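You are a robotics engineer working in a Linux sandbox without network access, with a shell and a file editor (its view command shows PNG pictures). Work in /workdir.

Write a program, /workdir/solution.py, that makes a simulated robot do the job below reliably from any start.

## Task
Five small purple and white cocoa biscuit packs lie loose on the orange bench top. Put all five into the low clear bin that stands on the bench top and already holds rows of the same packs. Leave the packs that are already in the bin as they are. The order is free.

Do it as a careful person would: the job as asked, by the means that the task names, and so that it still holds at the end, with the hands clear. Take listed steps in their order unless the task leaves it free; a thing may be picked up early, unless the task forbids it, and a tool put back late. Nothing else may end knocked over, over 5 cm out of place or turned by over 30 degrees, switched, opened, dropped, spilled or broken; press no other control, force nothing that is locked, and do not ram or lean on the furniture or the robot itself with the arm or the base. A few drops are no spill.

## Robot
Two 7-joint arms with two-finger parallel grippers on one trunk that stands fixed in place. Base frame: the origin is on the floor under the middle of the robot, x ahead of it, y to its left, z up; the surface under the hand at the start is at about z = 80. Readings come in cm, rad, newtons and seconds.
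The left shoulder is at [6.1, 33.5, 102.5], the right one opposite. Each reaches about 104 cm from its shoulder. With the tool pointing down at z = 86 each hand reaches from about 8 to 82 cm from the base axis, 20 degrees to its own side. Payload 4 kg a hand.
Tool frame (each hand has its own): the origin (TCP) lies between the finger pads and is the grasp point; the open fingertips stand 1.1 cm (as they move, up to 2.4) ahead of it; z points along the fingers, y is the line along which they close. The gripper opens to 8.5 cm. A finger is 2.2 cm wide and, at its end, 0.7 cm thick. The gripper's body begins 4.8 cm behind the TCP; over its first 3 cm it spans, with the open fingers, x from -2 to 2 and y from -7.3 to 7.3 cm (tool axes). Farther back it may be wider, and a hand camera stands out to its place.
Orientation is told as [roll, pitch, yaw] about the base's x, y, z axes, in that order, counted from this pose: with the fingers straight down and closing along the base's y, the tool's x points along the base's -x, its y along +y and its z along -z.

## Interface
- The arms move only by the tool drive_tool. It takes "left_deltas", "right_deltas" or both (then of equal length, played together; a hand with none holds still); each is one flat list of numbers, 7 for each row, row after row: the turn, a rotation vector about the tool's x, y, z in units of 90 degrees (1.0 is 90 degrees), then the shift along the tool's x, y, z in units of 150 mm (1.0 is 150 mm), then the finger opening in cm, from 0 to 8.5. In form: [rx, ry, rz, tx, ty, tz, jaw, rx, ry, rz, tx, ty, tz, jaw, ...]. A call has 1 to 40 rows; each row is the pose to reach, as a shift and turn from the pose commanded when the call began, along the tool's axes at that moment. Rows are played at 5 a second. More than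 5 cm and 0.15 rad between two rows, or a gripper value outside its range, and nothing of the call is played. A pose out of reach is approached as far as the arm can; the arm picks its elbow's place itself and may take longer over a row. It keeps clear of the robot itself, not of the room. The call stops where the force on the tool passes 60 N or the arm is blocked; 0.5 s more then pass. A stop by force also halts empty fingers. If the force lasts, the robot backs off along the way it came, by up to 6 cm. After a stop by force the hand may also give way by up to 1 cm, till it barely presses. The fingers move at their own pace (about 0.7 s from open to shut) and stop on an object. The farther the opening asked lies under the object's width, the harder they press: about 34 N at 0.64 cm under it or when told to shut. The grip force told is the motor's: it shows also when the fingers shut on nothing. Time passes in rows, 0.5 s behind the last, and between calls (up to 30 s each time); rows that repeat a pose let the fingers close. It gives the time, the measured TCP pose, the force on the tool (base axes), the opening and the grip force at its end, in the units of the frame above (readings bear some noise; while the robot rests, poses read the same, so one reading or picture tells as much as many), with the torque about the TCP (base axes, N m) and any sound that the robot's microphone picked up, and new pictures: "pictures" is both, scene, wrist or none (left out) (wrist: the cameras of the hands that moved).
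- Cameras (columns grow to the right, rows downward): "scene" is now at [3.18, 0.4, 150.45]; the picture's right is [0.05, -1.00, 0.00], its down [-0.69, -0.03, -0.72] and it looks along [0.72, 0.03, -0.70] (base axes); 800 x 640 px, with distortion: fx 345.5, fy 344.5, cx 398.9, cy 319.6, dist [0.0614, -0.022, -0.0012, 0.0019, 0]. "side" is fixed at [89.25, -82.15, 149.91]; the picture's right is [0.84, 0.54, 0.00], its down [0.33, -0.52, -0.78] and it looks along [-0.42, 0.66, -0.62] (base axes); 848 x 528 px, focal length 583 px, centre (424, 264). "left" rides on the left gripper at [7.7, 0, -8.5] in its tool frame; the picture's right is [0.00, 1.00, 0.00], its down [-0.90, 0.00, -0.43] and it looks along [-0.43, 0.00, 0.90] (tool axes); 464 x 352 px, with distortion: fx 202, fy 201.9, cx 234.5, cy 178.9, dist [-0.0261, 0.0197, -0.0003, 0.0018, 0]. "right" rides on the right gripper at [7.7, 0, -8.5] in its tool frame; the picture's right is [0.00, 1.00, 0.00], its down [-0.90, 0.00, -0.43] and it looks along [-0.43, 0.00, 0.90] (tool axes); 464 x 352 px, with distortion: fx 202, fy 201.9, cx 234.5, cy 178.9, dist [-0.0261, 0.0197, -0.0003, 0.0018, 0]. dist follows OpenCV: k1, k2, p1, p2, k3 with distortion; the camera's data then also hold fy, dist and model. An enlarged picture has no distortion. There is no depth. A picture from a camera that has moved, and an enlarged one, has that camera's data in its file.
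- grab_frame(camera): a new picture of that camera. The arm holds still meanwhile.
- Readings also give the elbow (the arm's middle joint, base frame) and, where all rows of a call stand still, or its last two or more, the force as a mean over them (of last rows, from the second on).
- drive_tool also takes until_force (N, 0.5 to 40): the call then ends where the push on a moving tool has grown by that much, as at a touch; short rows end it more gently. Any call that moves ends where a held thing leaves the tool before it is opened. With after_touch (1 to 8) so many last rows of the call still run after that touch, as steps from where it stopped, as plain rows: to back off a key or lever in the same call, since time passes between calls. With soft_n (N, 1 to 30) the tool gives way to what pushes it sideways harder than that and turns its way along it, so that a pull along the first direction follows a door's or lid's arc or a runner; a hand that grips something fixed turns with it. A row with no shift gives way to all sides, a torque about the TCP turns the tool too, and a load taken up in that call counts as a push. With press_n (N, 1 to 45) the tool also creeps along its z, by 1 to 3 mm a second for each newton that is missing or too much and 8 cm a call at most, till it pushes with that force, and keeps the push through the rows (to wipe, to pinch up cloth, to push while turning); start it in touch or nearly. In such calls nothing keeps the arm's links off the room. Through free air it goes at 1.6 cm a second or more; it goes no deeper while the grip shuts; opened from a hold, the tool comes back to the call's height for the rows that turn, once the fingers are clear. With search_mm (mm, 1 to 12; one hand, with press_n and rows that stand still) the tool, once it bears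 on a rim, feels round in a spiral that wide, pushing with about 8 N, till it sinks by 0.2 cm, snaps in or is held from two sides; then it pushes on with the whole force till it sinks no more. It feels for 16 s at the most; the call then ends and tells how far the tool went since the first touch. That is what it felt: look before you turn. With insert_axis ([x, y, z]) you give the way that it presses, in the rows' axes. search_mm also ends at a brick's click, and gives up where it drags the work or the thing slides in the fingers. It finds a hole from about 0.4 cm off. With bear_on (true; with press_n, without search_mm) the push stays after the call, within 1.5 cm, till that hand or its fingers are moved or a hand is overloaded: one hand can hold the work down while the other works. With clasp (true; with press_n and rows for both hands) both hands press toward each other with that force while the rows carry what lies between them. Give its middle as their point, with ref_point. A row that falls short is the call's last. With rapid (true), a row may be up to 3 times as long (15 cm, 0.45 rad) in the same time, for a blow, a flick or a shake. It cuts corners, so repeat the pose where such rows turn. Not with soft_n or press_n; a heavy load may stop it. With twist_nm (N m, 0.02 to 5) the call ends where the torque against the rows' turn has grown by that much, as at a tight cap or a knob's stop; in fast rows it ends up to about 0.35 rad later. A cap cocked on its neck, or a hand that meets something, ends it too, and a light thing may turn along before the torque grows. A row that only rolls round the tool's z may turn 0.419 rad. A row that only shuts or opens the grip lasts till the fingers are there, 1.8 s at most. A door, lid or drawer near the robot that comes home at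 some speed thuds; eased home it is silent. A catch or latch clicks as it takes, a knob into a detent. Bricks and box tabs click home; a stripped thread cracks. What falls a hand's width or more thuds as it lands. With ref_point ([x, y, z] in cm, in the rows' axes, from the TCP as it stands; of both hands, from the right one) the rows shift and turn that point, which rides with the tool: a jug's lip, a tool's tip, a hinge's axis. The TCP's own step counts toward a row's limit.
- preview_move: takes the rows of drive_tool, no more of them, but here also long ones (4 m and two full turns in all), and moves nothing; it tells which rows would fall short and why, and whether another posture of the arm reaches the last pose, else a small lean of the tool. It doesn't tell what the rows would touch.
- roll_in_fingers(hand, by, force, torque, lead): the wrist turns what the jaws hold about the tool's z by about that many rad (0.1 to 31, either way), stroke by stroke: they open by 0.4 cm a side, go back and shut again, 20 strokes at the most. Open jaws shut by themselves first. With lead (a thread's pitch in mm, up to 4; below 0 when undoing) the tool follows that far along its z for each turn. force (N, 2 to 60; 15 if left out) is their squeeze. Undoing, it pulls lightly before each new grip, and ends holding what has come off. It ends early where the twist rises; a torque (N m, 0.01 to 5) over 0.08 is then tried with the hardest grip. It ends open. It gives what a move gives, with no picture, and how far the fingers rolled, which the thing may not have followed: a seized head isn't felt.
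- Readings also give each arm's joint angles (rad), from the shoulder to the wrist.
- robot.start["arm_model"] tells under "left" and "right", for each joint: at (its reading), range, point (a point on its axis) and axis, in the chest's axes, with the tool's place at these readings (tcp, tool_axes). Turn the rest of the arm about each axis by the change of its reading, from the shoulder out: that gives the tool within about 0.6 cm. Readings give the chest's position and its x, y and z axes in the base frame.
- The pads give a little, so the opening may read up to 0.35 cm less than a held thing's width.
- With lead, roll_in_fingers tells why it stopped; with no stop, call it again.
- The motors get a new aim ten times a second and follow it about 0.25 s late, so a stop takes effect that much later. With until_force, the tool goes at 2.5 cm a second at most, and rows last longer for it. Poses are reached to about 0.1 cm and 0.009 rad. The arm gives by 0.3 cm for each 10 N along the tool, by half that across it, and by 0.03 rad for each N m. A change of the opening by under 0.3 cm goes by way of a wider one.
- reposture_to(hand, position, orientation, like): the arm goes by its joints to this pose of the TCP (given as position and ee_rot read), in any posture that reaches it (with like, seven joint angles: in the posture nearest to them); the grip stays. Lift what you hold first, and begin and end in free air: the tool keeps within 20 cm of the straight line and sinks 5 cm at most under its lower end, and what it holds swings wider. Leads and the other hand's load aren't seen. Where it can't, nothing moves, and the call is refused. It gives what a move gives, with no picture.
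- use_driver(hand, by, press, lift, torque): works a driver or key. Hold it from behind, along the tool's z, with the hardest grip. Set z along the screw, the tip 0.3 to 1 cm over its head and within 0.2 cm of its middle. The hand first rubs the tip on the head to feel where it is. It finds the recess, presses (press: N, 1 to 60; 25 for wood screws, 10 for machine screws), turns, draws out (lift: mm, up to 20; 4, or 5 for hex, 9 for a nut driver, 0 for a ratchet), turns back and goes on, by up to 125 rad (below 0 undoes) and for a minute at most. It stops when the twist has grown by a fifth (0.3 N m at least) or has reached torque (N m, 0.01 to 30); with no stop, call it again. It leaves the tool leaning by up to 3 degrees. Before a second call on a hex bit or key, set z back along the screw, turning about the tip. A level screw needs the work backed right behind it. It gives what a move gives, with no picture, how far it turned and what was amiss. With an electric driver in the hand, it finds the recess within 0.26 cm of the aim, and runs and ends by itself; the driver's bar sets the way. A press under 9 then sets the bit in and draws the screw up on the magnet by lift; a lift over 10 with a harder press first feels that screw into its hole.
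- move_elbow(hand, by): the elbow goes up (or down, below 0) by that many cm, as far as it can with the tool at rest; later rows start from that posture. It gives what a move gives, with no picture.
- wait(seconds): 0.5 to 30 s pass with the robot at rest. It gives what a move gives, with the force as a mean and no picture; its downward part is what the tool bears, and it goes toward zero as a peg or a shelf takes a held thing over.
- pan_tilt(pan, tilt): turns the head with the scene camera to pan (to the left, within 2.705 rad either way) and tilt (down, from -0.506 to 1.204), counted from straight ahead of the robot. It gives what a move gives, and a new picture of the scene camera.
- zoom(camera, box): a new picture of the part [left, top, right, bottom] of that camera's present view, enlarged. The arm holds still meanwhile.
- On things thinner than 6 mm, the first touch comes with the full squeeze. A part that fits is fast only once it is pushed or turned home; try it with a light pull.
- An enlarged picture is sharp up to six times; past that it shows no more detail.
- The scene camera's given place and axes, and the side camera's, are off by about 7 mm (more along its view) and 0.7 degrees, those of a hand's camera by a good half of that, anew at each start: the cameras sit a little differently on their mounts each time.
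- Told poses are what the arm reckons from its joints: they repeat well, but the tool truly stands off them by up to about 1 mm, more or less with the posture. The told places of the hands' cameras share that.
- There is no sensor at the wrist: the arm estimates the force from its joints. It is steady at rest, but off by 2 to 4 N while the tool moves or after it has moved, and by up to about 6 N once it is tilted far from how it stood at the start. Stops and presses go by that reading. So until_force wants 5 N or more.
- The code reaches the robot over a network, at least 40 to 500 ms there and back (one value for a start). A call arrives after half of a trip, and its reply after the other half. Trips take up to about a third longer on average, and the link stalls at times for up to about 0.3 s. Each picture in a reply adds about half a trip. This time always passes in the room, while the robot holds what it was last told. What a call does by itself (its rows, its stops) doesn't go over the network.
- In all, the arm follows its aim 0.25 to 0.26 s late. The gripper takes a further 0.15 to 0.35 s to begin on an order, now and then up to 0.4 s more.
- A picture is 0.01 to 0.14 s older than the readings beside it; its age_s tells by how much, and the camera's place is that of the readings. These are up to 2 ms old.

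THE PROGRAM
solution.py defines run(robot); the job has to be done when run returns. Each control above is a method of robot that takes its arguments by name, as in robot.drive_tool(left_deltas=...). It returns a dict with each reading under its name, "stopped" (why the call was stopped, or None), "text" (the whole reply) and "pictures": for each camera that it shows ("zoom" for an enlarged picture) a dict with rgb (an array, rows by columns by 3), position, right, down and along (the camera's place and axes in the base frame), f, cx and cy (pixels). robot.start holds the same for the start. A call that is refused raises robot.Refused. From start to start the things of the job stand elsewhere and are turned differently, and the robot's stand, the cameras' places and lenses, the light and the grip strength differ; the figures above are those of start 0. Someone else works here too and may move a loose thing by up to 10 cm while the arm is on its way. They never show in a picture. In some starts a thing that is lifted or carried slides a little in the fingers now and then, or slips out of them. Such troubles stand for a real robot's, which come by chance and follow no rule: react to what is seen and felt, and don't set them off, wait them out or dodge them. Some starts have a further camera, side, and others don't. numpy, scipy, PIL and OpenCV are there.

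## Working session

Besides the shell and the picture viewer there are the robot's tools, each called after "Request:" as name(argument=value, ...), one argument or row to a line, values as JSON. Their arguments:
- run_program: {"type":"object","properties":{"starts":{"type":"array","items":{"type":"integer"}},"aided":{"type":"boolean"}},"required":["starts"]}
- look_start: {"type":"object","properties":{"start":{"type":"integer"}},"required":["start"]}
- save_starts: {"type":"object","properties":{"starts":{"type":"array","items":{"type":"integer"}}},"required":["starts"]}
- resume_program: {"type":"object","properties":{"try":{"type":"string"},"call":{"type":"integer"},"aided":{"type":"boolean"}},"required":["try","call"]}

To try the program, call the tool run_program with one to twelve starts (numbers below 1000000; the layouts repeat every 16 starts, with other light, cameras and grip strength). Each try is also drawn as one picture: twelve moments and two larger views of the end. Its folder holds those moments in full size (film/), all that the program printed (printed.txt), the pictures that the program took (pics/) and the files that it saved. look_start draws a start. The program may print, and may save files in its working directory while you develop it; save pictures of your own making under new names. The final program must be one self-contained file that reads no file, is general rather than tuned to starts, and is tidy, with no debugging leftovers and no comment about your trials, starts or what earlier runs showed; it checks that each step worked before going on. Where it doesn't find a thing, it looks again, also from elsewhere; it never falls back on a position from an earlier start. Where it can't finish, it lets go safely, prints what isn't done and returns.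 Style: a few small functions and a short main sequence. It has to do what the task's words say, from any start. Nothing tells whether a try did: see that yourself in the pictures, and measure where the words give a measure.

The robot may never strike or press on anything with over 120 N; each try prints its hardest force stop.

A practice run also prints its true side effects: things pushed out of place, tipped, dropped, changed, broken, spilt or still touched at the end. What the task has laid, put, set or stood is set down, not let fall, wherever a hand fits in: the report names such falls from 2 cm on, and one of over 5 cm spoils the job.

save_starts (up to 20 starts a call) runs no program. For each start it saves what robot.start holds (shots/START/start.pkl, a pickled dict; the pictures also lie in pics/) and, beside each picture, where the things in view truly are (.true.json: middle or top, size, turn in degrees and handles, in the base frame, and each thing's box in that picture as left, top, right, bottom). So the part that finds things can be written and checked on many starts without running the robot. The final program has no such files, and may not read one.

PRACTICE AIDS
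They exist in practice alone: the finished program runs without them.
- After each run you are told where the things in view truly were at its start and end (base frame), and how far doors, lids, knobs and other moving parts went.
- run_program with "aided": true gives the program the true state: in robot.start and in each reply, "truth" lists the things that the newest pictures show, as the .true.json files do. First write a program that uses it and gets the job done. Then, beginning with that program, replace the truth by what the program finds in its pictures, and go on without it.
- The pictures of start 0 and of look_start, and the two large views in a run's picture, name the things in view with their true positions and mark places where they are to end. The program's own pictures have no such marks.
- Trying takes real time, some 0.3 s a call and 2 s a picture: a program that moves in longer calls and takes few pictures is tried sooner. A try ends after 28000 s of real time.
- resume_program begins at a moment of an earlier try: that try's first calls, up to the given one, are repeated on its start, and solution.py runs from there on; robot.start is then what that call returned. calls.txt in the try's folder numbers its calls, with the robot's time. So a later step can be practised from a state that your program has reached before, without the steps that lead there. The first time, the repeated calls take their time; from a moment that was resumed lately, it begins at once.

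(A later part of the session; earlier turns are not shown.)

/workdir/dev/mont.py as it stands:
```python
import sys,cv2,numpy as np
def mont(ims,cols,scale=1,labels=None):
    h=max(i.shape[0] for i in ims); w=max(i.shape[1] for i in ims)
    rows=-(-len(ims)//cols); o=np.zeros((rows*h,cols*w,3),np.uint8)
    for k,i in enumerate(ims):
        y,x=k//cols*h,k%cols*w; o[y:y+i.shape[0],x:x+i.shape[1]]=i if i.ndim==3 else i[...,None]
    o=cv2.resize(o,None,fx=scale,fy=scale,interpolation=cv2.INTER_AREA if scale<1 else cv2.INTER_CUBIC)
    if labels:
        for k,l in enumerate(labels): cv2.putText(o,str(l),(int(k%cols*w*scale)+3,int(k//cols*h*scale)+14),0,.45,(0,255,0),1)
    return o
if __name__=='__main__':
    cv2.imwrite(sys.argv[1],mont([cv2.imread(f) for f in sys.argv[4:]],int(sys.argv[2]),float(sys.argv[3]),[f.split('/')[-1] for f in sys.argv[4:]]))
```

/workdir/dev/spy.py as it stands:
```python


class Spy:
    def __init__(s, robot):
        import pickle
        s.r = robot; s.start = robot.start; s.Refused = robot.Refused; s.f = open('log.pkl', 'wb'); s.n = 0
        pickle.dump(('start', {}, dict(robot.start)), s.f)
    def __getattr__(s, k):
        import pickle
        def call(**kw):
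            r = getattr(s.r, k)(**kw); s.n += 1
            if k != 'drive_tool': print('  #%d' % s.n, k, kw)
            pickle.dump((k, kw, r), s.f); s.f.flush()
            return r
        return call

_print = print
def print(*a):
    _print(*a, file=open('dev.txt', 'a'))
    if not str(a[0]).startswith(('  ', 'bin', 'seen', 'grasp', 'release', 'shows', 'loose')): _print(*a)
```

```bash
cd /workdir && cat sol.py
```

```text
"""Put the five loose cocoa biscuit packs into the free end of the clear bin.

Lengths are in cm and angles in degrees. A thing on the bench is (x, y, turn of its long axis); the
bin's axis points to its free end. A tool pose is (x, y, z, heading, lean, roll): the hand camera
sits on the side of the heading, and the lean swings the fingers toward it.
"""
from collections import namedtuple
from contextlib import suppress

import cv2
import numpy as np
from scipy import ndimage
from scipy.spatial.transform import Rotation

PACK_COUNT = 5
BENCH = 80.0
PACK = np.array([3.8, 2.9, 1.05])       # half sizes
BIN = np.array([19.35, 12.0])           # half sizes, to the middle of the walls
RIM, LOW_RIM, WALL = 11.5, 8.5, 0.3
STOCK_ALONG = [-8.0, -5.0, -2.0, 1.0, 3.5]      # side profile of the packs already in the bin
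STOCK_HEIGHT = [5.8, 5.0, 3.2, 2.6, 2.0]
SLOTS = np.array([(7.9, -7.0), (7.9, 0.0), (7.9, 7.0), (14.7, -3.4), (14.7, 3.4)])

SHOULDER = np.array([6.1, 33.5, 102.5])
UPPER_ARM, FOREARM, WRIST_TO_TCP, REACH = 42.1, 31.4, 31.0, 72.3
OPEN, TIGHTEST = 8.5, 1.8
ACROSS, END_TO_END = (7.4, 3.0), (8.2, 4.0)     # opening and grip; the packs are soft bags
HELD_N = 0.45
TRAVEL_Z = BENCH + RIM + 5.5
TOUCH_N = 10.0
CLEAR, FAINT, TRACE = 0.28, 0.16, 0.07          # least likeness of a pack: the surer its place, the less

Fit = namedtuple("Fit", "pose score")
Grasp = namedtuple("Grasp", "cost pose opening grip")


class Setback(Exception):
    """A step did not work out; the job goes on from a fresh look."""


def require(fact, trouble):
    if not fact:
        raise Setback(trouble)


# ---------------------------------------------------------------- geometry

def grid(*axes):
    return np.stack(np.meshgrid(*axes, indexing="ij"), -1).reshape(-1, len(axes)).astype(float)


def line(*corners, step=1.0):
    corners = np.array(corners, float)
    return np.vstack([np.linspace(a, b, int(np.linalg.norm(b - a) / step) + 2)
                      for a, b in zip(corners, corners[1:])])


def wrap(angle, middle=0, turn=360):
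    return (angle - middle + turn / 2) % turn + middle - turn / 2


def distance(a, b):
    return np.hypot(a[0] - b[0], a[1] - b[1])


def turned(x, y, angle):
    c, s = np.cos(np.radians(angle)), np.sin(np.radians(angle))
    return c * x - s * y, s * x + c * y


def from_thing(things, points):
    """Base-frame places of points given as (along, across, height) on one thing or on many."""
    x, y, turn = np.moveaxis(np.asarray(things, float)[..., None, :3], -1, 0)
    along, across, height = np.asarray(points, float).T
    dx, dy = turned(along, across, turn)
    return np.stack(np.broadcast_arrays(x + dx, y + dy, BENCH + height), -1)


def to_thing(thing, points):
    """The inverse of from_thing, as three arrays."""
    return *turned(points[..., 0] - thing[0], points[..., 1] - thing[1], -thing[2]), points[..., 2] - BENCH


def beyond(half_sizes, along, across):
    """How far a point lies outside a rectangle (below zero: inside)."""
    return np.maximum(abs(along) - half_sizes[0], abs(across) - half_sizes[1])


def tool_axes(poses):
    return Rotation.from_euler("ZYX", poses[..., 3:] * [1, -1, 1] + [0, 0, 180], degrees=True).as_matrix()


def from_tool(poses, points):
    return poses[..., None, :3] + np.asarray(points, float) @ np.swapaxes(tool_axes(poses), -1, -2)


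def fingertip(jaw):
    """How far the fingertips stand ahead of the TCP."""
    return np.interp(jaw, [0, 3.8, 5.8, 7.2, 8.5], [2.4, 2.3, 2.0, 1.6, 1.1])


def mirrored(points):
    return np.vstack([np.asarray(points) * signs for signs in grid([1, -1], [1, -1], [1])])


def pad_corners(jaw):
    return mirrored(grid([1.05], [jaw / 2, jaw / 2 + 0.7], [fingertip(jaw)]))


def hand_outline(jaw):
    """Tool-frame points on the fingers, their links, the camera and the back of the hand."""
    y, z = jaw / 2, fingertip(jaw)
    finger = line((1.1, y + 1.3, z - 0.6), (1.9, y + 1.3, z - 3.9), (1.4, y + 3.15, z - 4.6),
                  (1.4, 6.8, -7.7), (1.4, 6.8, -9.2), (2.9, 2.9, -10.3), (3.2, 3.2, -20), step=2)
    camera = line((6.5, 1.3, -9.4), (8.8, 1.3, -8.4), (9.8, 1.3, -10.7), step=2)
    back = line((-3.1, 1.8, -8.4), (-5.4, 1.8, -8.4), (-5.4, 1.8, -14), (-4.6, 1.8, -20), step=1.5)
    ends = np.vstack([camera, back])
    return np.unique(np.vstack([pad_corners(jaw), mirrored(finger), ends, ends * [1, -1, 1]]), axis=0)


def bulge(along, across):
    """Half the thickness of the pillow-shaped pack."""
    return PACK[2] * np.clip(1 - (along / 3.3) ** 4, 0, 1) * np.clip(1 - (across / PACK[1]) ** 4, 0, 1)


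def pack_skin(side):
    """A 7 x 5 net of points on a lying pack's top (side 1) or underside (side -1)."""
    along, across = (grid(np.linspace(-1, 1, 7), np.linspace(-1, 1, 5)) * PACK[:2]).T
    return np.stack([along, across, PACK[2] + side * bulge(along, across)], -1)


# ---------------------------------------------------------------- seeing

def camera_axes(view):
    return np.array([view["right"], view["down"], view["along"]])


def project(view, points):
    rays = (points - view["position"]) @ camera_axes(view).T
    x, y = (np.clip(rays[..., i] / np.maximum(rays[..., 2], 1e-3), -2, 2) for i in (0, 1))
    k1, k2, p1, p2, k3 = view.get("dist", np.zeros(5))
    r = np.minimum(x * x + y * y, 3.0)
    gain = 1 + r * (k1 + r * (k2 + r * k3)) + 2 * (p1 * y + p2 * x)
    return np.stack([view["cx"] + view["f"] * (x * gain + p2 * r),
                     view["cy"] + view.get("fy", view["f"]) * (y * gain + p1 * r)], -1)


def sample(view, image, points):
    pixels = project(view, points)
    return ndimage.map_coordinates(image, [pixels[..., 1], pixels[..., 0]], order=1)


def blur(image, sigma):
    return cv2.GaussianBlur(image.astype(np.float32), (0, 0), sigma)


def maximise(score, start, steps, count):
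    trials = start + grid(*[np.arange(-count, count + 1) * step for step in steps])
    values = score(trials)
    return trials[values.argmax()], values.max()


def colours(view):
    """Maps of what is pale (not the bench's orange) and of what is purple."""
    r, g, b = cv2.split(blur(view["rgb"], 0.6))
    pale = np.clip(b / (r + 5) / 0.8, 0, 1)
    return pale, np.clip(3 * (r + 3 * b - 4 * g) / (r + g + b + 30), -0.3, 1) * pale ** 2


def clutter(view):
    """Map of what is neither the orange bench top nor a glint on it."""
    r, g, b = cv2.split(blur(view["rgb"], 1.0))
    orange = (r - b > 0.15 * r) & (g - b > 0.12 * (r - b)) & (g - b < 0.65 * (r - b))
    return (~orange & (r < 240)).astype(np.float32)


def camera_offset(view, pose, jaw):
    """How far a hand camera sits from its told place (tool axes), by where it sees the finger pads."""
    y, z = jaw / 2, fingertip(jaw)
    pad = line((0.95, y + 0.6, z - 0.05), (0.95, y, z - 0.05), (-1.1, y, z), (-1.1, y, z - 3.5), step=0.15)
    pads = from_tool(pose, [pad, pad * [1, -1, 1]])
    tangent = np.gradient(project(view, pads), axis=1)
    outward = tangent[..., ::-1] * [[[-1, 1]], [[1, -1]]] / np.linalg.norm(tangent, axis=-1, keepdims=True)

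    def contrast(shifts):
        points = pads - (shifts @ camera_axes(view))[:, None, None]
        return sum(sample(view, slopes[1 - i], points) * outward[..., i] for i in (0, 1)).mean((1, 2))

    shift = np.zeros(3)
    for step, count, sigma in ((0.12, 8, 1.5), (0.03, 4, 0.7)):
        slopes = np.gradient(blur(np.clip(view["rgb"].max(-1), 60, 150), sigma))
        shift, _ = maximise(contrast, shift, (step, step, 2 * step), count)
    return shift @ camera_axes(view) @ tool_axes(pose)


def find_packs(view, middle, reach, least=CLEAR):
    """(x, y, turn, likeness) of the packs round a place: pale rectangles with two purple ends."""
    span, cell = np.linspace(-reach, reach, 201, retstep=True)
    spots = grid(middle[0] + span, middle[1] + span, [BENCH + PACK[2]]).reshape(len(span), len(span), 3)
    pale, purple = (sample(view, image, spots) for image in colours(view))
    x, y = np.meshgrid(*[span[abs(span) < 6.01]] * 2, indexing="ij")

    def mean(image, mask):
        return cv2.filter2D(image, -1, np.float32(mask / mask.sum()))

    def likeness(turn):
        along, across = turned(x, y, -turn)
        out = beyond(PACK, along, across)
        face = np.maximum(mean(purple, (out < 0) & (abs(along) < 2.6)), 0)
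        ends = [np.maximum(mean(purple, (out < 0) & (side * along > 2.9)) - face, 0.003) for side in (1, -1)]
        outline = mean(pale, (out < 0) & (out > -1)) - 0.8 * mean(pale, (out > 0) & (out < 0.8))
        return outline * (ends[0] * ends[1]) ** 0.2

    turns = np.arange(0, 180, 4)
    scores = np.array([likeness(turn) for turn in turns])
    best = scores.max(0)
    peaks = np.argwhere((best == ndimage.maximum_filter(best, int(6 / cell))) & (best > least))
    packs = [np.array([*spots[i, j, :2], turns[scores[:, i, j].argmax()], best[i, j]]) for i, j in peaks]
    return sorted(packs, key=lambda pack: -pack[3])


def lies_as_before(view, pack):
    return any(distance(seen, pack) < 1 and abs(wrap(seen[2] - pack[2], turn=180)) < 15
               for seen in find_packs(view, pack, 10, TRACE))


def shows_pack(view, middle):
    """Whether a pack covers the bench round a place."""
    share = (sample(view, colours(view)[0], middle + grid(range(-2, 3), range(-2, 3), [1])) > 0.7).mean()
    print("shows", round(share, 2))  # DEV
    return share > 0.4


def bin_scorer(view, near):
    """score(poses, slack): how well the bin's edges lie on thin pale lines and its rows end where they should."""
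    corners = BIN * [(-1, 1), (1, 1), (1, -1), (-1, -1), (-1, 1)]
    edges = np.vstack([line(*[(*c, RIM) for c in corners[:4]], step=1.5),
                       line(*[(*c, LOW_RIM) for c in corners[3:]], step=1.5),
                       line(*[(*c, WALL) for c in corners], step=1.5),
                       *[line((*c, WALL), (*c, RIM), step=1.5) for c in corners[:4]]])
    last_row, floor = (grid([STOCK_ALONG[-1] + shift], range(-10, 11, 2), [1.5]) for shift in (-0.7, 0.7))
    pale = colours(view)[0]
    per_cm = view["f"] / np.linalg.norm(view["position"] - [near[0], near[1], BENCH + RIM])
    ridges = np.minimum(ndimage.white_tophat(pale, int(0.7 * per_cm) + 4) / 0.3, 1)
    ridges -= ndimage.uniform_filter(ridges, int(6 * per_cm) | 1)

    def score(poses, slack):
        on_edges, on_row, on_floor = (sample(view, blur(image, slack * per_cm), from_thing(poses, points)).mean(-1)
                                      for image, points in ((ridges, edges), (pale, last_row), (pale, floor)))
        return on_edges + 0.1 * (on_row - on_floor)

    return score


def fit_bin(view, pose):
    """The bin's pose and its score, searched within a few cm of a guess."""
    score = bin_scorer(view, pose)
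    for slack, steps, count in ((0.4, (0.6, 0.6, 0.8), 5), (0.2, (0.2, 0.2, 0.5), 4), (0.12, (0.07, 0.07, 0.2), 3)):
        pose, value = maximise(lambda poses: score(poses, slack), pose, steps, count)
    print("bin", pose.round(2), round(value, 3))  # DEV
    return Fit(pose, value)


def bench_top(view):
    """Map of the orange bench, with all that lies on it."""
    outlines, _ = cv2.findContours(np.uint8(1 - clutter(view)), cv2.RETR_EXTERNAL, cv2.CHAIN_APPROX_SIMPLE)
    hull = cv2.convexHull(max(outlines, key=cv2.contourArea))
    return cv2.fillConvexPoly(np.zeros(view["rgb"].shape[:2], np.float32), hull, 1)


def guess_bin(view):
    """Four rough poses for the bin round the block of packs on the bench, a quarter turn apart."""
    spots = grid(np.arange(20, 105, 0.5), np.arange(-75, 75, 0.5), [BENCH + 4]).reshape(170, -1, 3)
    pale, purple = colours(view)
    tint = np.maximum(purple, 0)
    shares = [ndimage.uniform_filter(sample(view, image * bench_top(view), spots), 40)
              for image in (tint, pale * (1 - tint))]
    x, y, _ = spots.reshape(-1, 3)[np.argmax(shares[0] * shares[1] ** 2)]
    poses = grid(x + np.arange(-6, 7), y + np.arange(-6, 7), np.arange(-180, 180, 3))
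    poses[:, :2] = from_thing(poses, [(8, 0, 0)])[:, 0, :2]
    stock = grid(np.arange(-17, 0, 4), [-9, -3.9, 3.9, 9], [4])
    values = bin_scorer(view, (x, y))(poses, 0.4)
    values += sample(view, 0.2 * (pale + purple), from_thing(poses, stock)).mean(-1)
    quarters = (poses[:, 2] - poses[values.argmax(), 2] + 45) // 90 % 4
    return [poses[np.where(quarters == quarter, values, -np.inf).argmax()] for quarter in range(4)]


def head_zoom(robot, view, middle, reach):
    """An enlarged head picture of the bench round a place."""
    pixels = project(view, grid(middle[0] + np.array([-reach, reach]), middle[1] + np.array([-reach, reach]),
                                [BENCH, BENCH + RIM]))
    size = np.array(view["rgb"].shape[1::-1])
    box = np.r_[np.clip(pixels.min(0), 0, size - 50), np.clip(pixels.max(0), 50, size)]
    return robot.zoom(camera="scene", box=[int(v) for v in box])["pictures"]["zoom"]


def gap_to_bin(bin_pose, place):
    return beyond(BIN, *to_thing(bin_pose, np.asarray(place))[:2])


def free_end(bin_pose):
    return from_thing(bin_pose, [(11, 0, 0)])[0]


def on_bench(packs, bin_pose):
    """The packs outside the bin, each once."""
    found = []
    for pack in packs:
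        if gap_to_bin(bin_pose, pack) > 1.5 and all(distance(pack, other) > 4 for other in found):
            found.append(pack)
    return found


# ---------------------------------------------------------------- planning

def above(poses, z=TRAVEL_Z):
    return np.where(np.arange(6) == 2, z, poses)


def clearance(bin_pose, poses, outline):
    """Least distance of tool-frame points from the bin's walls and from the packs it came with."""
    along, across, height = to_thing(bin_pose, from_tool(poses, outline))
    out = beyond(BIN, along, across)
    own_side = np.sign(gap_to_bin(bin_pose, poses))[..., None]
    walls = np.maximum(own_side * out - WALL / 2, height - RIM)
    stock = np.maximum(np.maximum(out, along - STOCK_ALONG[-1]), height - np.interp(along, STOCK_ALONG, STOCK_HEIGHT))
    return np.minimum(walls, stock).min(-1)


def crowding(room):
    return np.where(room < 0.4, np.inf, 10 * np.maximum(1.4 - room, 0) ** 2)


def cheapest(hand, poses, cost, jaw, bin_pose):
    """Index and whole cost of the best pose that the hand can come straight down to."""
    outline = hand_outline(jaw)
    cost = cost + hand.strain(poses)
    few = np.argsort(cost + crowding(clearance(bin_pose, poses, outline)))[:150]
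    ways = [hand.within_reach(poses[few] + [0, 0, rise, 0, 0, 0]) for rise in np.arange(0, 13, 1.5)]
    cost = cost[few] + crowding(np.min([clearance(bin_pose, way, outline) for way in ways], 0))
    return few[cost.argmin()], cost.min()


def plan_grasp(hand, pack, bin_pose, view=None):
    """The best Grasp: across the pack if there is room, else end to end."""
    lean_at_bin = np.clip(1.2 * (distance(free_end(bin_pose), hand.shoulder) - 64), 0, 30)
    flip, skew, lean, roll, shift = grid([0, 180], np.arange(-30, 31, 10), np.arange(-30, 46, 5),
                                         [-5, 0, 5], np.arange(-2, 3)).T
< truncated lines 349-395 >
...ite(cost), "the hand finds no room in the bin")
    return poses[best], lying[best]


# ---------------------------------------------------------------- moving

class Hand:
    def __init__(self, robot, name):
        self.robot, self.name = robot, name
        self.side = 1 if name == "left" else -1
        self.shoulder = SHOULDER * [1, self.side, 1]
        self.read(robot.start)
        self.goal = self.pose
        self.failed = []        # poses that did not work out
        self.jaw = min(robot.start[name + "_width"], OPEN)
        self.offset = np.zeros(3)
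        self.offset = camera_offset(self.look(), self.pose, self.jaw)
        print("offset", name, self.offset.round(3).tolist())  # DEV

    def wrap(self, heading):
        """The heading as a number in the one full turn that the wrist can cover."""
        return wrap(heading, -25 * self.side)

    def read(self, reply):
        roll, pitch, yaw = np.degrees(reply[self.name + "_ee_rot"])
        wound = -self.side * np.degrees(reply[self.name + "_joint angles"][6])
        self.pose = np.array([*reply[self.name + "_position"], wrap(yaw + 180, wound), pitch, -roll])
        self.squeeze = reply[self.name + "_finger_force"]

    def look(self):
        view = self.robot.grab_frame(camera=self.name)["pictures"][self.name]
        return dict(view, position=view["position"] + tool_axes(self.pose) @ self.offset)

    def wrist(self, poses):
        """The wrist's place, counted from the shoulder."""
        return poses[..., :3] - WRIST_TO_TCP * tool_axes(poses)[..., 2] - self.shoulder

    def strain(self, poses):
        """Cost of these poses for the arm, with its elbow up; infinite where it can't take them."""
        fingers = tool_axes(poses)[..., 2]
        x, y, height = self.wrist(poses).T
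        span, bearing = np.hypot(x, y), np.degrees(np.arctan2(y, x))
        length = np.hypot(span, height)
        at_wrist = np.arccos(np.clip((length ** 2 + FOREARM ** 2 - UPPER_ARM ** 2) / (2 * length * FOREARM), -1, 1))
        outward, _ = turned(fingers[:, 0], fingers[:, 1], -bearing)
        bend = np.degrees(np.arctan2(height, span) - at_wrist - np.arctan2(fingers[:, 2], outward))
        twist = abs(poses[:, 3] - bearing)
        fine = (length < REACH) & (span > 20) & (bend > 12) & (bend < 105) & (twist < 150)
        failures = sum((abs(poses - pose) < [3, 3, np.inf, 25, 15, 15]).all(-1) for pose in self.failed)
        return np.where(fine, (twist / 110) ** 4 + 4 * failures, np.inf)

    def within_reach(self, poses):
        """The poses, with the tool leant about the TCP as far as it takes to reach them."""
        poses = poses.copy()
        for _ in range(6):
            wrist = self.wrist(poses)
            tilt = np.degrees(np.maximum(np.linalg.norm(wrist, axis=-1) - REACH, 0) / WRIST_TO_TCP)
            bearing = np.degrees(np.arctan2(wrist[:, 1], wrist[:, 0]))
            poses[:, 4:] += np.stack(turned(tilt, 0, bearing - poses[:, 3]), -1)
        return poses

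    def path(self, start, goal, step):
        """Poses one row apart on the straight way from start to goal."""
        way = self.within_reach(np.linspace(start, goal, 1000))
        change = abs(np.diff(way, axis=0))
        rows = np.cumsum(np.maximum(np.linalg.norm(change[:, :3], axis=1) / step, change[:, 3:].sum(1) / 7.5))
        return way[1 + np.searchsorted(rows, np.linspace(0, rows[-1], int(rows[-1]) + 2)[1:])]

    def drive(self, deltas, **options):
        rows = np.c_[deltas, np.full(len(deltas), self.jaw)]
        try:
            reply = self.robot.drive_tool(**{self.name + "_deltas": rows.ravel().tolist()}, **options)
        except self.robot.Refused as refusal:
            raise Setback(f"a move was refused ({refusal})") from refusal
        self.read(reply)
        print(f"  {reply['clock']:.1f}", self.name, self.pose.round(1).tolist(), reply[self.name + "_width"], self.squeeze, reply[self.name + "_wrist_force"], reply["stopped"])  # DEV
        return reply["stopped"]

    def move(self, *goals, step=3.5, **options):
        """Drive through the poses; raises Setback unless the tool arrives."""
        path = np.vstack([self.path(a, b, step) for a, b in zip([self.goal, *goals], goals)])
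        for rows in np.array_split(path, len(path) // 40 + 1):
            axes = tool_axes(self.pose)
            turns = Rotation.from_matrix(axes.T @ tool_axes(rows)).as_rotvec() / (np.pi / 2)
            stopped = self.drive(np.c_[turns, (rows[:, :3] - self.pose[:3]) @ axes / 15], **options)
            miss = abs(self.pose - rows[-1])
            if miss[:3].max() > (0.8 if stopped else 1.5) or miss[3:].max() > 4:
                self.goal = self.pose
                self.failed.append(goals[-1])
                raise Setback(f"the {self.name} hand did not arrive ({stopped or 'out of reach'})")
        self.goal = goals[-1]

    def set_jaw(self, jaw):
        self.jaw = jaw
        self.drive(np.zeros((1, 6)))

    def holds(self):
        """Whether the fingers feel a pack; a slack grip is tightened step by step."""
        for jaw in (self.jaw, self.jaw - 0.6, TIGHTEST):
            if self.squeeze < HELD_N:
                self.set_jaw(max(jaw, TIGHTEST))
        return self.squeeze >= HELD_N

    def feel_to(self, pose):
        """Go slowly, and stop at a touch."""
        self.move(pose, step=0.5, until_force=TOUCH_N)

    def approach(self, pose, bin_pose):
        """Come straight down to just above a pose, by feel if the bin is near."""
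        self.move(above(pose))
        if clearance(bin_pose, pose, hand_outline(self.jaw)) < 2.5:
            self.feel_to(above(pose, pose[2] + 4))
        else:
            self.move(above(pose, pose[2] + 4), step=2.5)

    def rise(self):
        if self.goal[2] < TRAVEL_Z:
            self.move(above(self.goal), step=2.5)

    def look_down(self, place):
        """A picture from high above a place."""
        self.rise()
        self.move(np.array([place[0] - 9, place[1] + 5 * self.side, 112, 0, 25, 0]))
        return self.look()

    def park(self):
        """Go where the head sees past the arm."""
        rest = np.array([30, 55 * self.side, 110, 0, 0, 0], float)
        if abs(self.pose - rest).max() > 2:
            self.rise()
            self.move(rest)


# ---------------------------------------------------------------- the job

class Job:
    def __init__(self, robot):
        self.robot = robot
        self.hands = [Hand(robot, "left"), Hand(robot, "right")]
        self.head = robot.pan_tilt(pan=0.0, tilt=0.85)["pictures"]["scene"]
        self.bin = self.bin_by_head = None
        self.loose = []
        self.stowed = []        # (along, across, turn, height) in the bin
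        self.tried = []         # (hand, pack)

    def clear_way(self, hand):
        for other in self.hands:
            if other is not hand:
                other.park()

    def bin_is_in_place(self):
        if self.bin is None:
            return False
        pose, score = fit_bin(head_zoom(self.robot, self.head, self.bin, 25), self.bin_by_head)
        return score > 0.1 and abs(pose - self.bin_by_head).max() < 1.2

    def locate_bin(self, hand):
        """Find the bin with the head, then measure it from above with the more exact hand camera."""
        self.clear_way(None)
        guesses = guess_bin(head_zoom(self.robot, self.head, (65, 0), 40))
        view = head_zoom(self.robot, self.head, np.mean(guesses, 0), 30)
        rough = [fit_bin(view, guess) for guess in guesses]
        likeliest = np.argmax([fit.score for fit in rough])
        for shift in (0, -6, 6):
            view = hand.look_down(rough[likeliest].pose[:2] + shift)
            exact = [fit_bin(view, fit.pose) for fit in rough]
            before, likeliest = likeliest, np.argmax([a.score + b.score for a, b in zip(rough, exact)])
            if likeliest == before and exact[likeliest].score > 0.13:
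                self.bin, self.bin_by_head = exact[likeliest].pose, rough[likeliest].pose
                return
        raise Setback("the bin is not found")

    def missing(self):
        return PACK_COUNT - len(self.stowed) - len(self.loose)

    def search_bin(self):
        """Note the packs that slipped into the bin, so that the others are laid beside them."""
        place = free_end(self.bin)
        for pack in find_packs(self.hands[0].look_down(place), place, 15, FAINT):
            spot = to_thing(self.bin, pack)[:2]
            inside = beyond(BIN, *spot) < -1.5 and spot[0] > STOCK_ALONG[-1]
            if inside and self.missing() > 0 and all(distance(spot, laid) > 3.5 for laid in self.stowed):
                print("A pack has slipped into the bin; it stays as it lies.")
                self.stowed.append([*spot, pack[2] - self.bin[2], WALL + PACK[2]])

    def search_bench(self):
        """Look with the hands where the head sees badly, till a pack turns up."""
        for hand in self.hands:
            for place in ((65, 40 * hand.side), (70, 10 * hand.side)):
                if not self.loose:
                    self.clear_way(hand)
                    self.loose = on_bench(find_packs(hand.look_down(place), place, 35), self.bin)

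    def survey(self):
        """Find the bin and the packs that are still to be laid in it."""
        self.clear_way(None)
        for hand in self.hands:
            hand.jaw = OPEN
        packs = [pack for y in (45, 0, -45)
                 for pack in find_packs(head_zoom(self.robot, self.head, (65, y), 35), (65, y), 38)]
        if not self.bin_is_in_place():
            self.locate_bin(self.hands[0])
        self.loose = on_bench(packs, self.bin)
        if self.missing() > 0:
            self.search_bin()
        if self.missing() > 0:
            self.search_bench()
        print("loose", np.round(self.loose, 2).tolist())  # DEV

    def choose(self):
        """The next pack and its hand. The hand farther from the bin goes first, as it has less
        choice there, and packs that gave trouble come last."""
        options = []
        for index, pack in enumerate(self.loose):
            tries = [hand for hand, place in self.tried if distance(place, pack) < 3]
            costs = [plan_grasp(hand, pack, self.bin).cost + 20 * tries.count(hand) + max(-hand.side * pack[1], 0)
                     for hand in self.hands]
            hand = self.hands[int(np.argmin(costs))]
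            options.append((len(tries), hand.side * free_end(self.bin)[1] > 0, min(costs), index, hand))
        *_, index, hand = min(options)
        self.tried.append((hand, self.loose.pop(index)))
        return self.tried[-1]

    def nearest_pack(self, view, expected):
        seen = [pack for pack in on_bench(find_packs(view, expected, 15, FAINT), self.bin)
                if pack[3] > CLEAR or distance(pack, expected) < 3]
        print("seen", np.round(seen, 2).tolist())  # DEV
        require(seen, "the pack is no longer there")
        return min(seen, key=lambda pack: distance(pack, expected))

    def aim(self, hand, pack):
        """Hover over a pack till the hand camera has it right below; gives the pack and its Grasp."""
        view, expected = None, None
        for _ in range(5):
            grasp = plan_grasp(hand, pack, self.bin, view)
            print("grasp", round(grasp.cost, 1), grasp.pose.round(1).tolist(), grasp.opening)  # DEV
            require(np.isfinite(grasp.cost), "there is no room to grip a pack")
            if view is not None and distance(pack, expected) < 3:
                return pack, grasp
            hand.jaw = grasp.opening
            hand.move(above(grasp.pose))
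            view = hand.look()
            expected, pack = pack, self.nearest_pack(view, pack)
        raise Setback("the pack does not lie still")

    def pick(self, hand, pack, grasp):
        hand.jaw = grasp.opening
        hand.approach(grasp.pose, self.bin)
        require(lies_as_before(hand.look(), pack), "the pack has moved")
        hand.feel_to(grasp.pose)
        require(lies_as_before(hand.look(), pack), "the pack has moved")
        hand.set_jaw(grasp.grip)
        require(hand.holds(), "the fingers closed on nothing")
        hand.rise()
        hand.look()  # DEV
        require(hand.holds(), "the pack did not come along")

    def place(self, hand, pack, grasp, release, lying):
        hand.move(above(release), step=3)
        if not self.bin_is_in_place():
            self.locate_bin(hand)
            release, lying = plan_release(hand, pack, grasp, self.bin, self.stowed)
        print("release", release.round(1).tolist(), "lying", lying.round(1), from_thing(self.bin, [lying[[0, 1, 3]]]).round(1))  # DEV
        hand.look()  # DEV
        require(hand.holds(), "the pack was lost on the way")
        hand.approach(release, self.bin)
        hand.feel_to(release)
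        hand.look()  # DEV
        require(hand.holds(), "the pack was lost over its place")
        hand.set_jaw(grasp.opening - 1)
        hand.rise()
        spot = from_thing(self.bin, [lying[[0, 1, 3]]])[0]
        require(shows_pack(hand.look(), spot), "the pack is not seen where it was laid")
        self.stowed.append(lying)

    def put_back(self, hand, grasp):
        """Set the held pack down where it lay, or else right below the hand."""
        with suppress(Setback):
            hand.rise()
            hand.approach(grasp.pose, self.bin)
        with suppress(Setback):
            hand.feel_to(above(hand.goal, grasp.pose[2] + 0.3))
        hand.set_jaw(grasp.opening)

    def transfer(self, hand, pack):
        """Take one pack from the bench and lay it in the bin."""
        self.clear_way(hand)
        pack, grasp = self.aim(hand, pack)
        release, lying = plan_release(hand, pack, grasp, self.bin, self.stowed)
        try:
            self.pick(hand, pack, grasp)
            self.place(hand, pack, grasp, release, lying)
        finally:
            if hand.jaw <= grasp.grip and hand.holds():
                self.put_back(hand, grasp)

    def start_afresh(self):
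        """Forget where the loose packs lay, and favour other poses than the present ones."""
        self.loose = []
        for hand in self.hands:
            hand.failed.append(hand.goal)

    def finish(self):
        self.hands[0].look_down(from_thing(self.bin, [(6, 0, 0)])[0])  # DEV
        for hand in self.hands:
            with suppress(Setback):
                hand.park()
        left = max(PACK_COUNT - len(self.stowed), len(self.loose))
        print(f"Not done: {left} of the packs could not be laid in the bin." if left else "All packs lie in the bin.")


def run(robot):
    robot = Spy(robot)  # DEV
    job = Job(robot)
    for _ in range(4 * PACK_COUNT):
        try:
            if not job.loose:
                job.survey()
            if not job.loose:
                break
            job.transfer(*job.choose())
        except (Setback, robot.Refused) as trouble:
            print("Looking again:", trouble)
            job.start_afresh()
    job.finish()
```

```bash
cd /workdir && sed -n 345,400p sol.py; cat dev/pics.py; cut -c1-160 runs/016_start114/calls.txt | sed -n 100,180p
```

```text
    """The best Grasp: across the pack if there is room, else end to end."""
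    lean_at_bin = np.clip(1.2 * (distance(free_end(bin_pose), hand.shoulder) - 64), 0, 30)
    flip, skew, lean, roll, shift = grid([0, 180], np.arange(-30, 31, 10), np.arange(-30, 46, 5),
                                         [-5, 0, 5], np.arange(-2, 3)).T
    awkward = ((skew / 10) ** 2 + 0.8 * abs(roll) + 1.5 * shift ** 2 + abs(lean - lean_at_bin) / 15
               + np.maximum(lean - 30, 0) / 2)
    plans = []
    for turn, (jaw, grip), cost in ((0, ACROSS, awkward), (90, END_TO_END, awkward + 6)):
        poses = np.c_[np.zeros((len(lean), 3)), hand.wrap(pack[2] + turn + flip + skew), lean, roll]
        poses[:, :2] = pack[:2] + np.stack(turned(shift, 0, poses[:, 3]), -1) - 1.3 * tool_axes(poses)[:, :2, 2]
        poses[:, 2] = BENCH + 0.15 - from_tool(poses, pad_corners(grip))[..., 2].min(-1)
        if view is not None:
            under_fingers = mirrored(grid([0.3, 1.0], jaw / 2 + np.array([0.3, 0.8, 1.3]), [1.0]))
            cost = cost + 15 * sample(view, clutter(view), from_tool(poses, under_fingers)).mean(-1)
        best, cost = cheapest(hand, poses, cost, jaw, bin_pose)
        plans.append(Grasp(cost, poses[best], jaw, grip))
    return min(plans, key=lambda plan: plan.cost)


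def support(stowed, along, across):
    """Height of the bin's floor, or of the packs laid on it (their thin edges give way)."""
    height = np.full(along.shape, WALL)
    for x, y, turn, middle in stowed:
        height = np.maximum(height, (middle + PACK[2]) * bulge(*turned(along - x, across - y, -turn)) / PACK[2])
    return height


def plan_release(hand, pack, grasp, bin_pose, stowed):
    """Tool pose that lays the held pack lowest and tidiest, and where in the bin it then lies."""
    load = (from_thing(pack, pack_skin(-1)) - grasp.pose[:3]) @ tool_axes(grasp.pose)
    slot, du, dv, heading, tip, roll = grid(range(len(SLOTS)), [-0.8, 0, 1], [-1, 0, 1], np.arange(0, 360, 15),
                                            np.arange(-30, 31, 10), [-14, 0, 14]).T
    lean = np.clip(grasp.pose[4] + tip, -30, 50)
    poses = np.c_[np.zeros((len(tip), 3)), hand.wrap(bin_pose[2] + heading), lean, roll]
    places = np.c_[SLOTS[slot.astype(int)] + np.c_[du, dv], np.full(len(tip), 1.0)]
    poses[:, :3] = from_thing(bin_pose, places) - tool_axes(poses) @ load.mean(0)
    keep = np.isfinite(hand.strain(poses)) & (clearance(bin_pose, poses, load[[0, 4, -5, -1]]) > 0.55)
    require(keep.any(), "the bin's free end is out of reach")
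    poses, awkward = poses[keep], (0.7 * np.hypot(du, dv) + (tip / 25) ** 2 + abs(roll) / 30)[keep]

    u, v, height = to_thing(bin_pose, from_tool(poses, np.vstack([load, pad_corners(grasp.grip)])))
    rise = (support(stowed, u, v) - height).max(-1) + 0.3
    poses[:, 2] += rise
    u, v, height = (a[:, :len(load)] for a in (u, v, height + rise[:, None]))
    turn = np.arctan2(v[:, -5] - v[:, 0], u[:, -5] - u[:, 0])
    under = support(stowed, u, v)
    lying = np.c_[u.mean(-1), v.mean(-1), np.degrees(turn), (under - pack_skin(-1)[:, 2]).max(-1) + PACK[2]]

    cost = awkward + abs(np.sin(2 * turn)) + 2 * height.mean(-1) + 15 * under.mean(-1)
    best, cost = cheapest(hand, poses, cost, grasp.opening - 1, bin_pose)
    require(np.isfinite(cost), "the hand finds no room in the bin")
    return poses[best], lying[best]


# ---------------------------------------------------------------- moving

import sys,json,glob; sys.path[:0]=['/workdir','/workdir/dev']
import numpy as np, cv2
from mont import mont
from sol import *
def pic(run,n):
    f=glob.glob(f'/workdir/runs/{run}/pics/{n:03d}_*.png')[0]; v=json.load(open(f[:-3]+'json'))
    v={k:np.array(x) if isinstance(x,list) else x for k,x in v.items()}; v['rgb']=cv2.imread(f)[...,::-1].copy(); return v
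if __name__=='__main__':
    ims=[]
    for n in map(int,sys.argv[2].split(',')):
        v=pic(sys.argv[1],n); print(n,v['position'],v['along'],np.round(find_packs(v,eval(sys.argv[3]),10,0.05)[:2],2).tolist())
        pa,pu=colours(v); ims+=[v['rgb'][...,::-1],np.uint8(pa*255),np.uint8(np.clip(pu,0,1)*255)]
    cv2.imwrite('/workdir/v/a.png',mont(ims[:9],3))
100 235.6 s drive_tool
101 237.6 s drive_tool
102 238.0 s grab_frame
103 242.0 s drive_tool
104 242.4 s grab_frame
105 245.2 s drive_tool
106 247.9 s drive_tool
107 249.0 s drive_tool
108 251.1 s drive_tool
109 253.2 s drive_tool
110 254.4 s drive_tool
111 255.5 s drive_tool
112 256.7 s drive_tool
113 261.4 s drive_tool
114 261.9 s zoom
115 263.0 s zoom
116 264.2 s zoom
117 265.2 s zoom
118 270.8 s drive_tool
119 271.3 s grab_frame
120 274.4 s drive_tool
121 276.4 s drive_tool
122 276.9 s grab_frame
123 280.5 s drive_tool
124 281.0 s grab_frame
125 283.8 s drive_tool
126 286.0 s drive_tool
127 289.7 s drive_tool
128 290.1 s zoom
129 291.7 s drive_tool
130 296.5 s drive_tool
131 299.2 s drive_tool
132 300.8 s drive_tool
133 302.9 s drive_tool
134 303.4 s grab_frame
135 308.1 s drive_tool
136 308.6 s grab_frame
137 311.1 s drive_tool
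138 313.1 s drive_tool
139 313.5 s grab_frame
140 317.1 s drive_tool
141 317.6 s grab_frame
142 321.1 s drive_tool
143 323.4 s drive_tool
144 328.3 s drive_tool
145 328.8 s zoom
146 330.3 s drive_tool
147 331.5 s drive_tool
148 337.0 s drive_tool
149 339.8 s drive_tool
150 341.4 s drive_tool
151 343.7 s drive_tool
152 344.1 s grab_frame
153 348.7 s drive_tool
154 349.1 s zoom
155 350.3 s zoom
156 351.4 s zoom
157 352.5 s zoom
```

View /workdir/runs/016_start114/film.png

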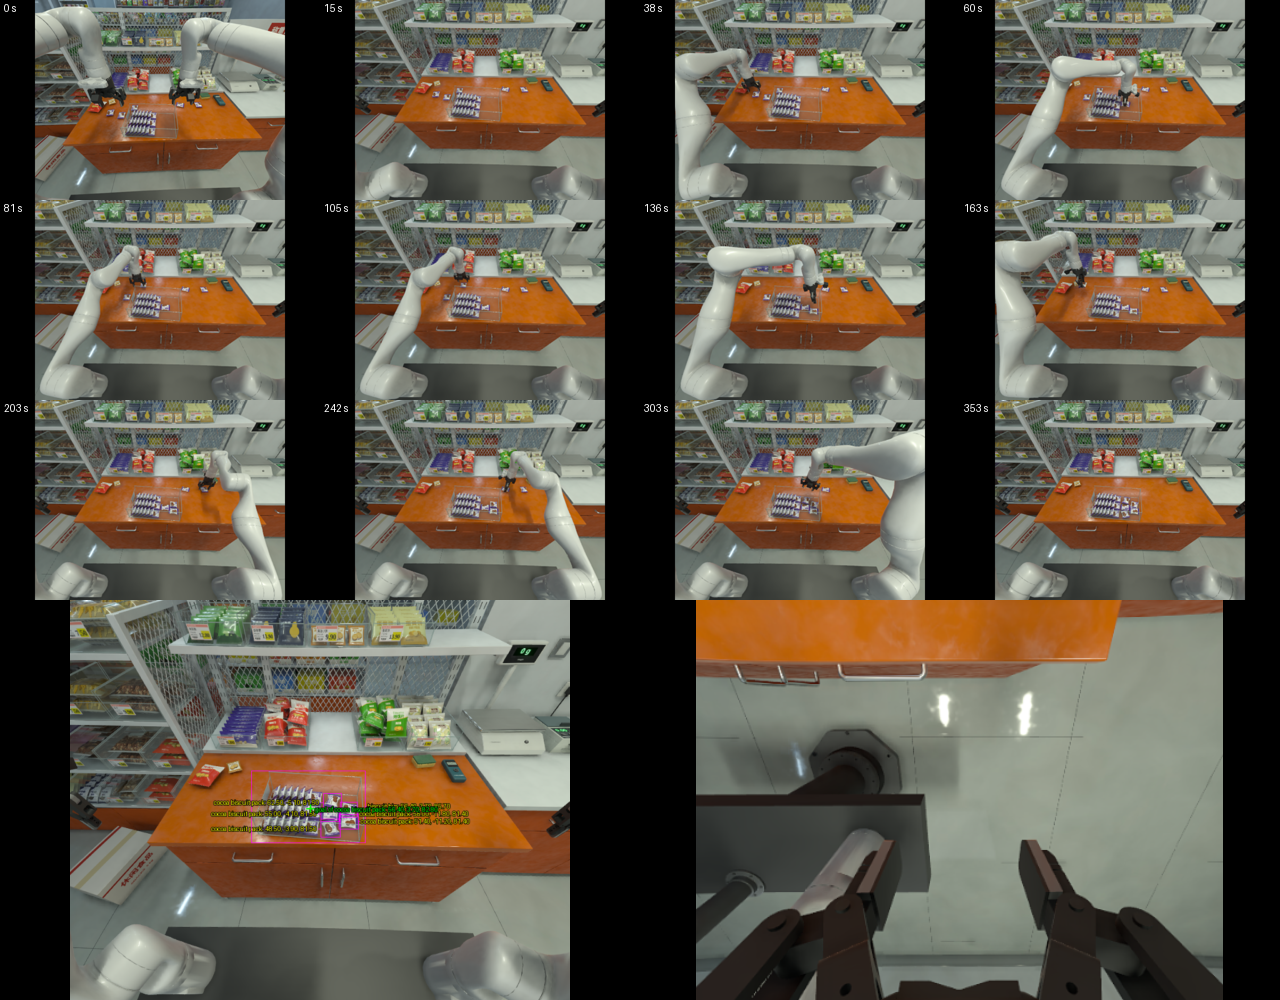

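```bash
cd /workdir && cp solution.py dev/final_v2.py && cp sol.py dev/sol_v6.py && dev/mk.sh && md5sum solution.py && cat dev/mk.sh && cat dev/t_show.py
```

```text
1c557a06d6d2b22903bc691bfe85ccfc  solution.py
#!/bin/sh
cd /workdir
if [ "$1" = final ]; then grep -v '# DEV' sol.py > solution.py; else cat sol.py dev/spy.py > solution.py; fi
python3 -c "import solution"
import sys; sys.path.insert(0,'/workdir/dev')
from views import *
ims=[]
for a in sys.argv[1:]:
    run,ns=a.split(':'); V={x[0]:x[2] for x in views(run)}; V[-1]=V[max(V)]
    for n in ns.split(','):
        im=cv2.resize(bgr(V[int(n)]),(464,352),interpolation=cv2.INTER_AREA); cv2.putText(im,f'{run} {n}',(5,15),0,.5,(0,255,0)); ims.append(im)
cv2.imwrite('/workdir/v/a.png',mont(ims,3))
```

Request:
run_program(
  starts=[114,106],
  aided=true,
)

```text
start 114: the program ran to its end; ended at 298 s after 134 calls; force stops 0; side effects: none; picture: runs/017_start114/film.png
truly, at the start (base frame, cm): cocoa biscuit pack middle [77.7, -24.0, 81.0], turned -18.0 degrees; biscuit bin middle [56.4, 3.7, 85.7], turned 176.0 degrees; cocoa biscuit pack middle [75.0, 20.0, 81.0], turned -90.0 degrees; cocoa biscuit pack middle [66.0, 30.0, 81.0], turned -90.0 degrees; cocoa biscuit pack middle [69.5, 40.6, 81.0], turned 97.0 degrees; cocoa biscuit pack middle [77.2, -41.4, 81.0], turned -89.0 degrees; cocoa biscuit pack middle [49.9, 20.9, 82.7], turned 86.0 degrees; cocoa biscuit pack middle [49.6, 18.3, 82.7], turned 86.0 degrees; cocoa biscuit pack middle [49.5, 15.6, 82.7], turned 86.0 degrees; cocoa biscuit pack middle [49.3, 12.9, 82.7], turned 86.0 degrees; cocoa biscuit pack middle [49.0, 10.2, 82.6], turned 86.0 degrees; cocoa biscuit pack middle [48.9, 7.3, 82.3], turned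 86.0 degrees; cocoa biscuit pack middle [57.4, 17.7, 82.7], turned 86.0 degrees; cocoa biscuit pack middle [57.7, 20.3, 82.7], turned 86.0 degrees; cocoa biscuit pack middle [48.6, 3.6, 81.4], turned 85.0 degrees; cocoa biscuit pack middle [57.2, 15.0, 82.7], turned 86.0 degrees
truly, at the end (base frame, cm): cocoa biscuit pack middle [62.4, -5.0, 81.5]; biscuit bin middle [56.4, 3.7, 85.7], turned 176.0 degrees; cocoa biscuit pack middle [51.7, -11.2, 81.4]; cocoa biscuit pack middle [57.6, -11.7, 81.4]; cocoa biscuit pack middle [55.6, -3.9, 81.5]; cocoa biscuit pack middle [48.3, -4.0, 81.5]
truly, parts that move: left bench drawer slides from 0 (shut) to 380 (open) mm: 0 at the start, 0 to 0 on the way, 0 at the end; scan key slides from 0 (shut) to 2 (open) mm: -0 at the start, -0 to -0 on the way, -0 at the end; right bench drawer slides from 0 (shut) to 380 (open) mm: 0 at the start, 0 to 0 on the way, 0 at the end
offset left [-0.339, 0.211, 0.503]
offset right [-0.021, 0.121, 0.322]
Looking again: the pack has moved
All packs lie in the bin.

start 106: the program ran to its end; ended at 343 s after 176 calls; force stops 0; side effects: none; picture: runs/017_start106/film.png
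truly, at the start (base frame, cm): cocoa biscuit pack middle [65.3, -26.1, 81.0], turned -99.0 degrees; biscuit bin middle [68.2, -6.0, 85.7], turned -84.0 degrees; cocoa biscuit pack middle [70.0, 20.0, 81.0], turned -90.0 degrees; cocoa biscuit pack middle [61.0, 30.0, 81.0], turned -90.0 degrees; cocoa biscuit pack middle [74.0, 33.3, 81.0], turned -104.0 degrees; cocoa biscuit pack middle [68.6, -36.3, 81.0], turned -87.0 degrees; cocoa biscuit pack middle [52.3, -15.4, 82.7], turned -175.0 degrees; cocoa biscuit pack middle [51.6, -7.6, 82.7], turned -174.0 degrees; cocoa biscuit pack middle [50.8, 0.1, 82.7], turned -174.0 degrees; cocoa biscuit pack middle [53.5, 0.3, 82.7], turned -174.0 degrees; cocoa biscuit pack middle [55.0, -15.2, 82.7], turned -175.0 degrees; cocoa biscuit pack middle [54.2, -7.4, 82.7], turned -174.0 degrees; cocoa biscuit pack middle [56.1, 0.6, 82.7], turned -174.0 degrees; cocoa biscuit pack middle [57.6, -14.8, 82.7], turned -175.0 degrees; cocoa biscuit pack middle [58.8, 0.9, 82.7], turned -174.0 degrees; cocoa biscuit pack middle [56.9, -7.2, 82.7], turned -174.0 degrees
truly, at the end (base frame, cm): cocoa biscuit pack middle [78.1, -12.3, 81.5]; biscuit bin middle [68.2, -6.0, 85.7], turned -84.0 degrees; cocoa biscuit pack middle [76.5, -5.2, 81.4]; cocoa biscuit pack middle [83.6, -7.9, 81.4]; cocoa biscuit pack middle [83.1, -1.4, 81.4]; cocoa biscuit pack middle [76.5, 2.1, 81.4]
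truly, parts that move: left bench drawer slides from 0 (shut) to 380 (open) mm: 0 at the start, 0 to 0 on the way, 0 at the end; scan key slides from 0 (shut) to 2 (open) mm: -0 at the start, -0 to -0 on the way, -0 at the end; right bench drawer slides from 0 (shut) to 380 (open) mm: 0 at the start, 0 to 0 on the way, 0 at the end
offset left [0.42, -0.27, -0.531]
offset right [0.263, -0.24, -0.273]
Looking again: the pack did not come along
Looking again: the pack has moved
Looking again: the pack did not come along
All packs lie in the bin.
```

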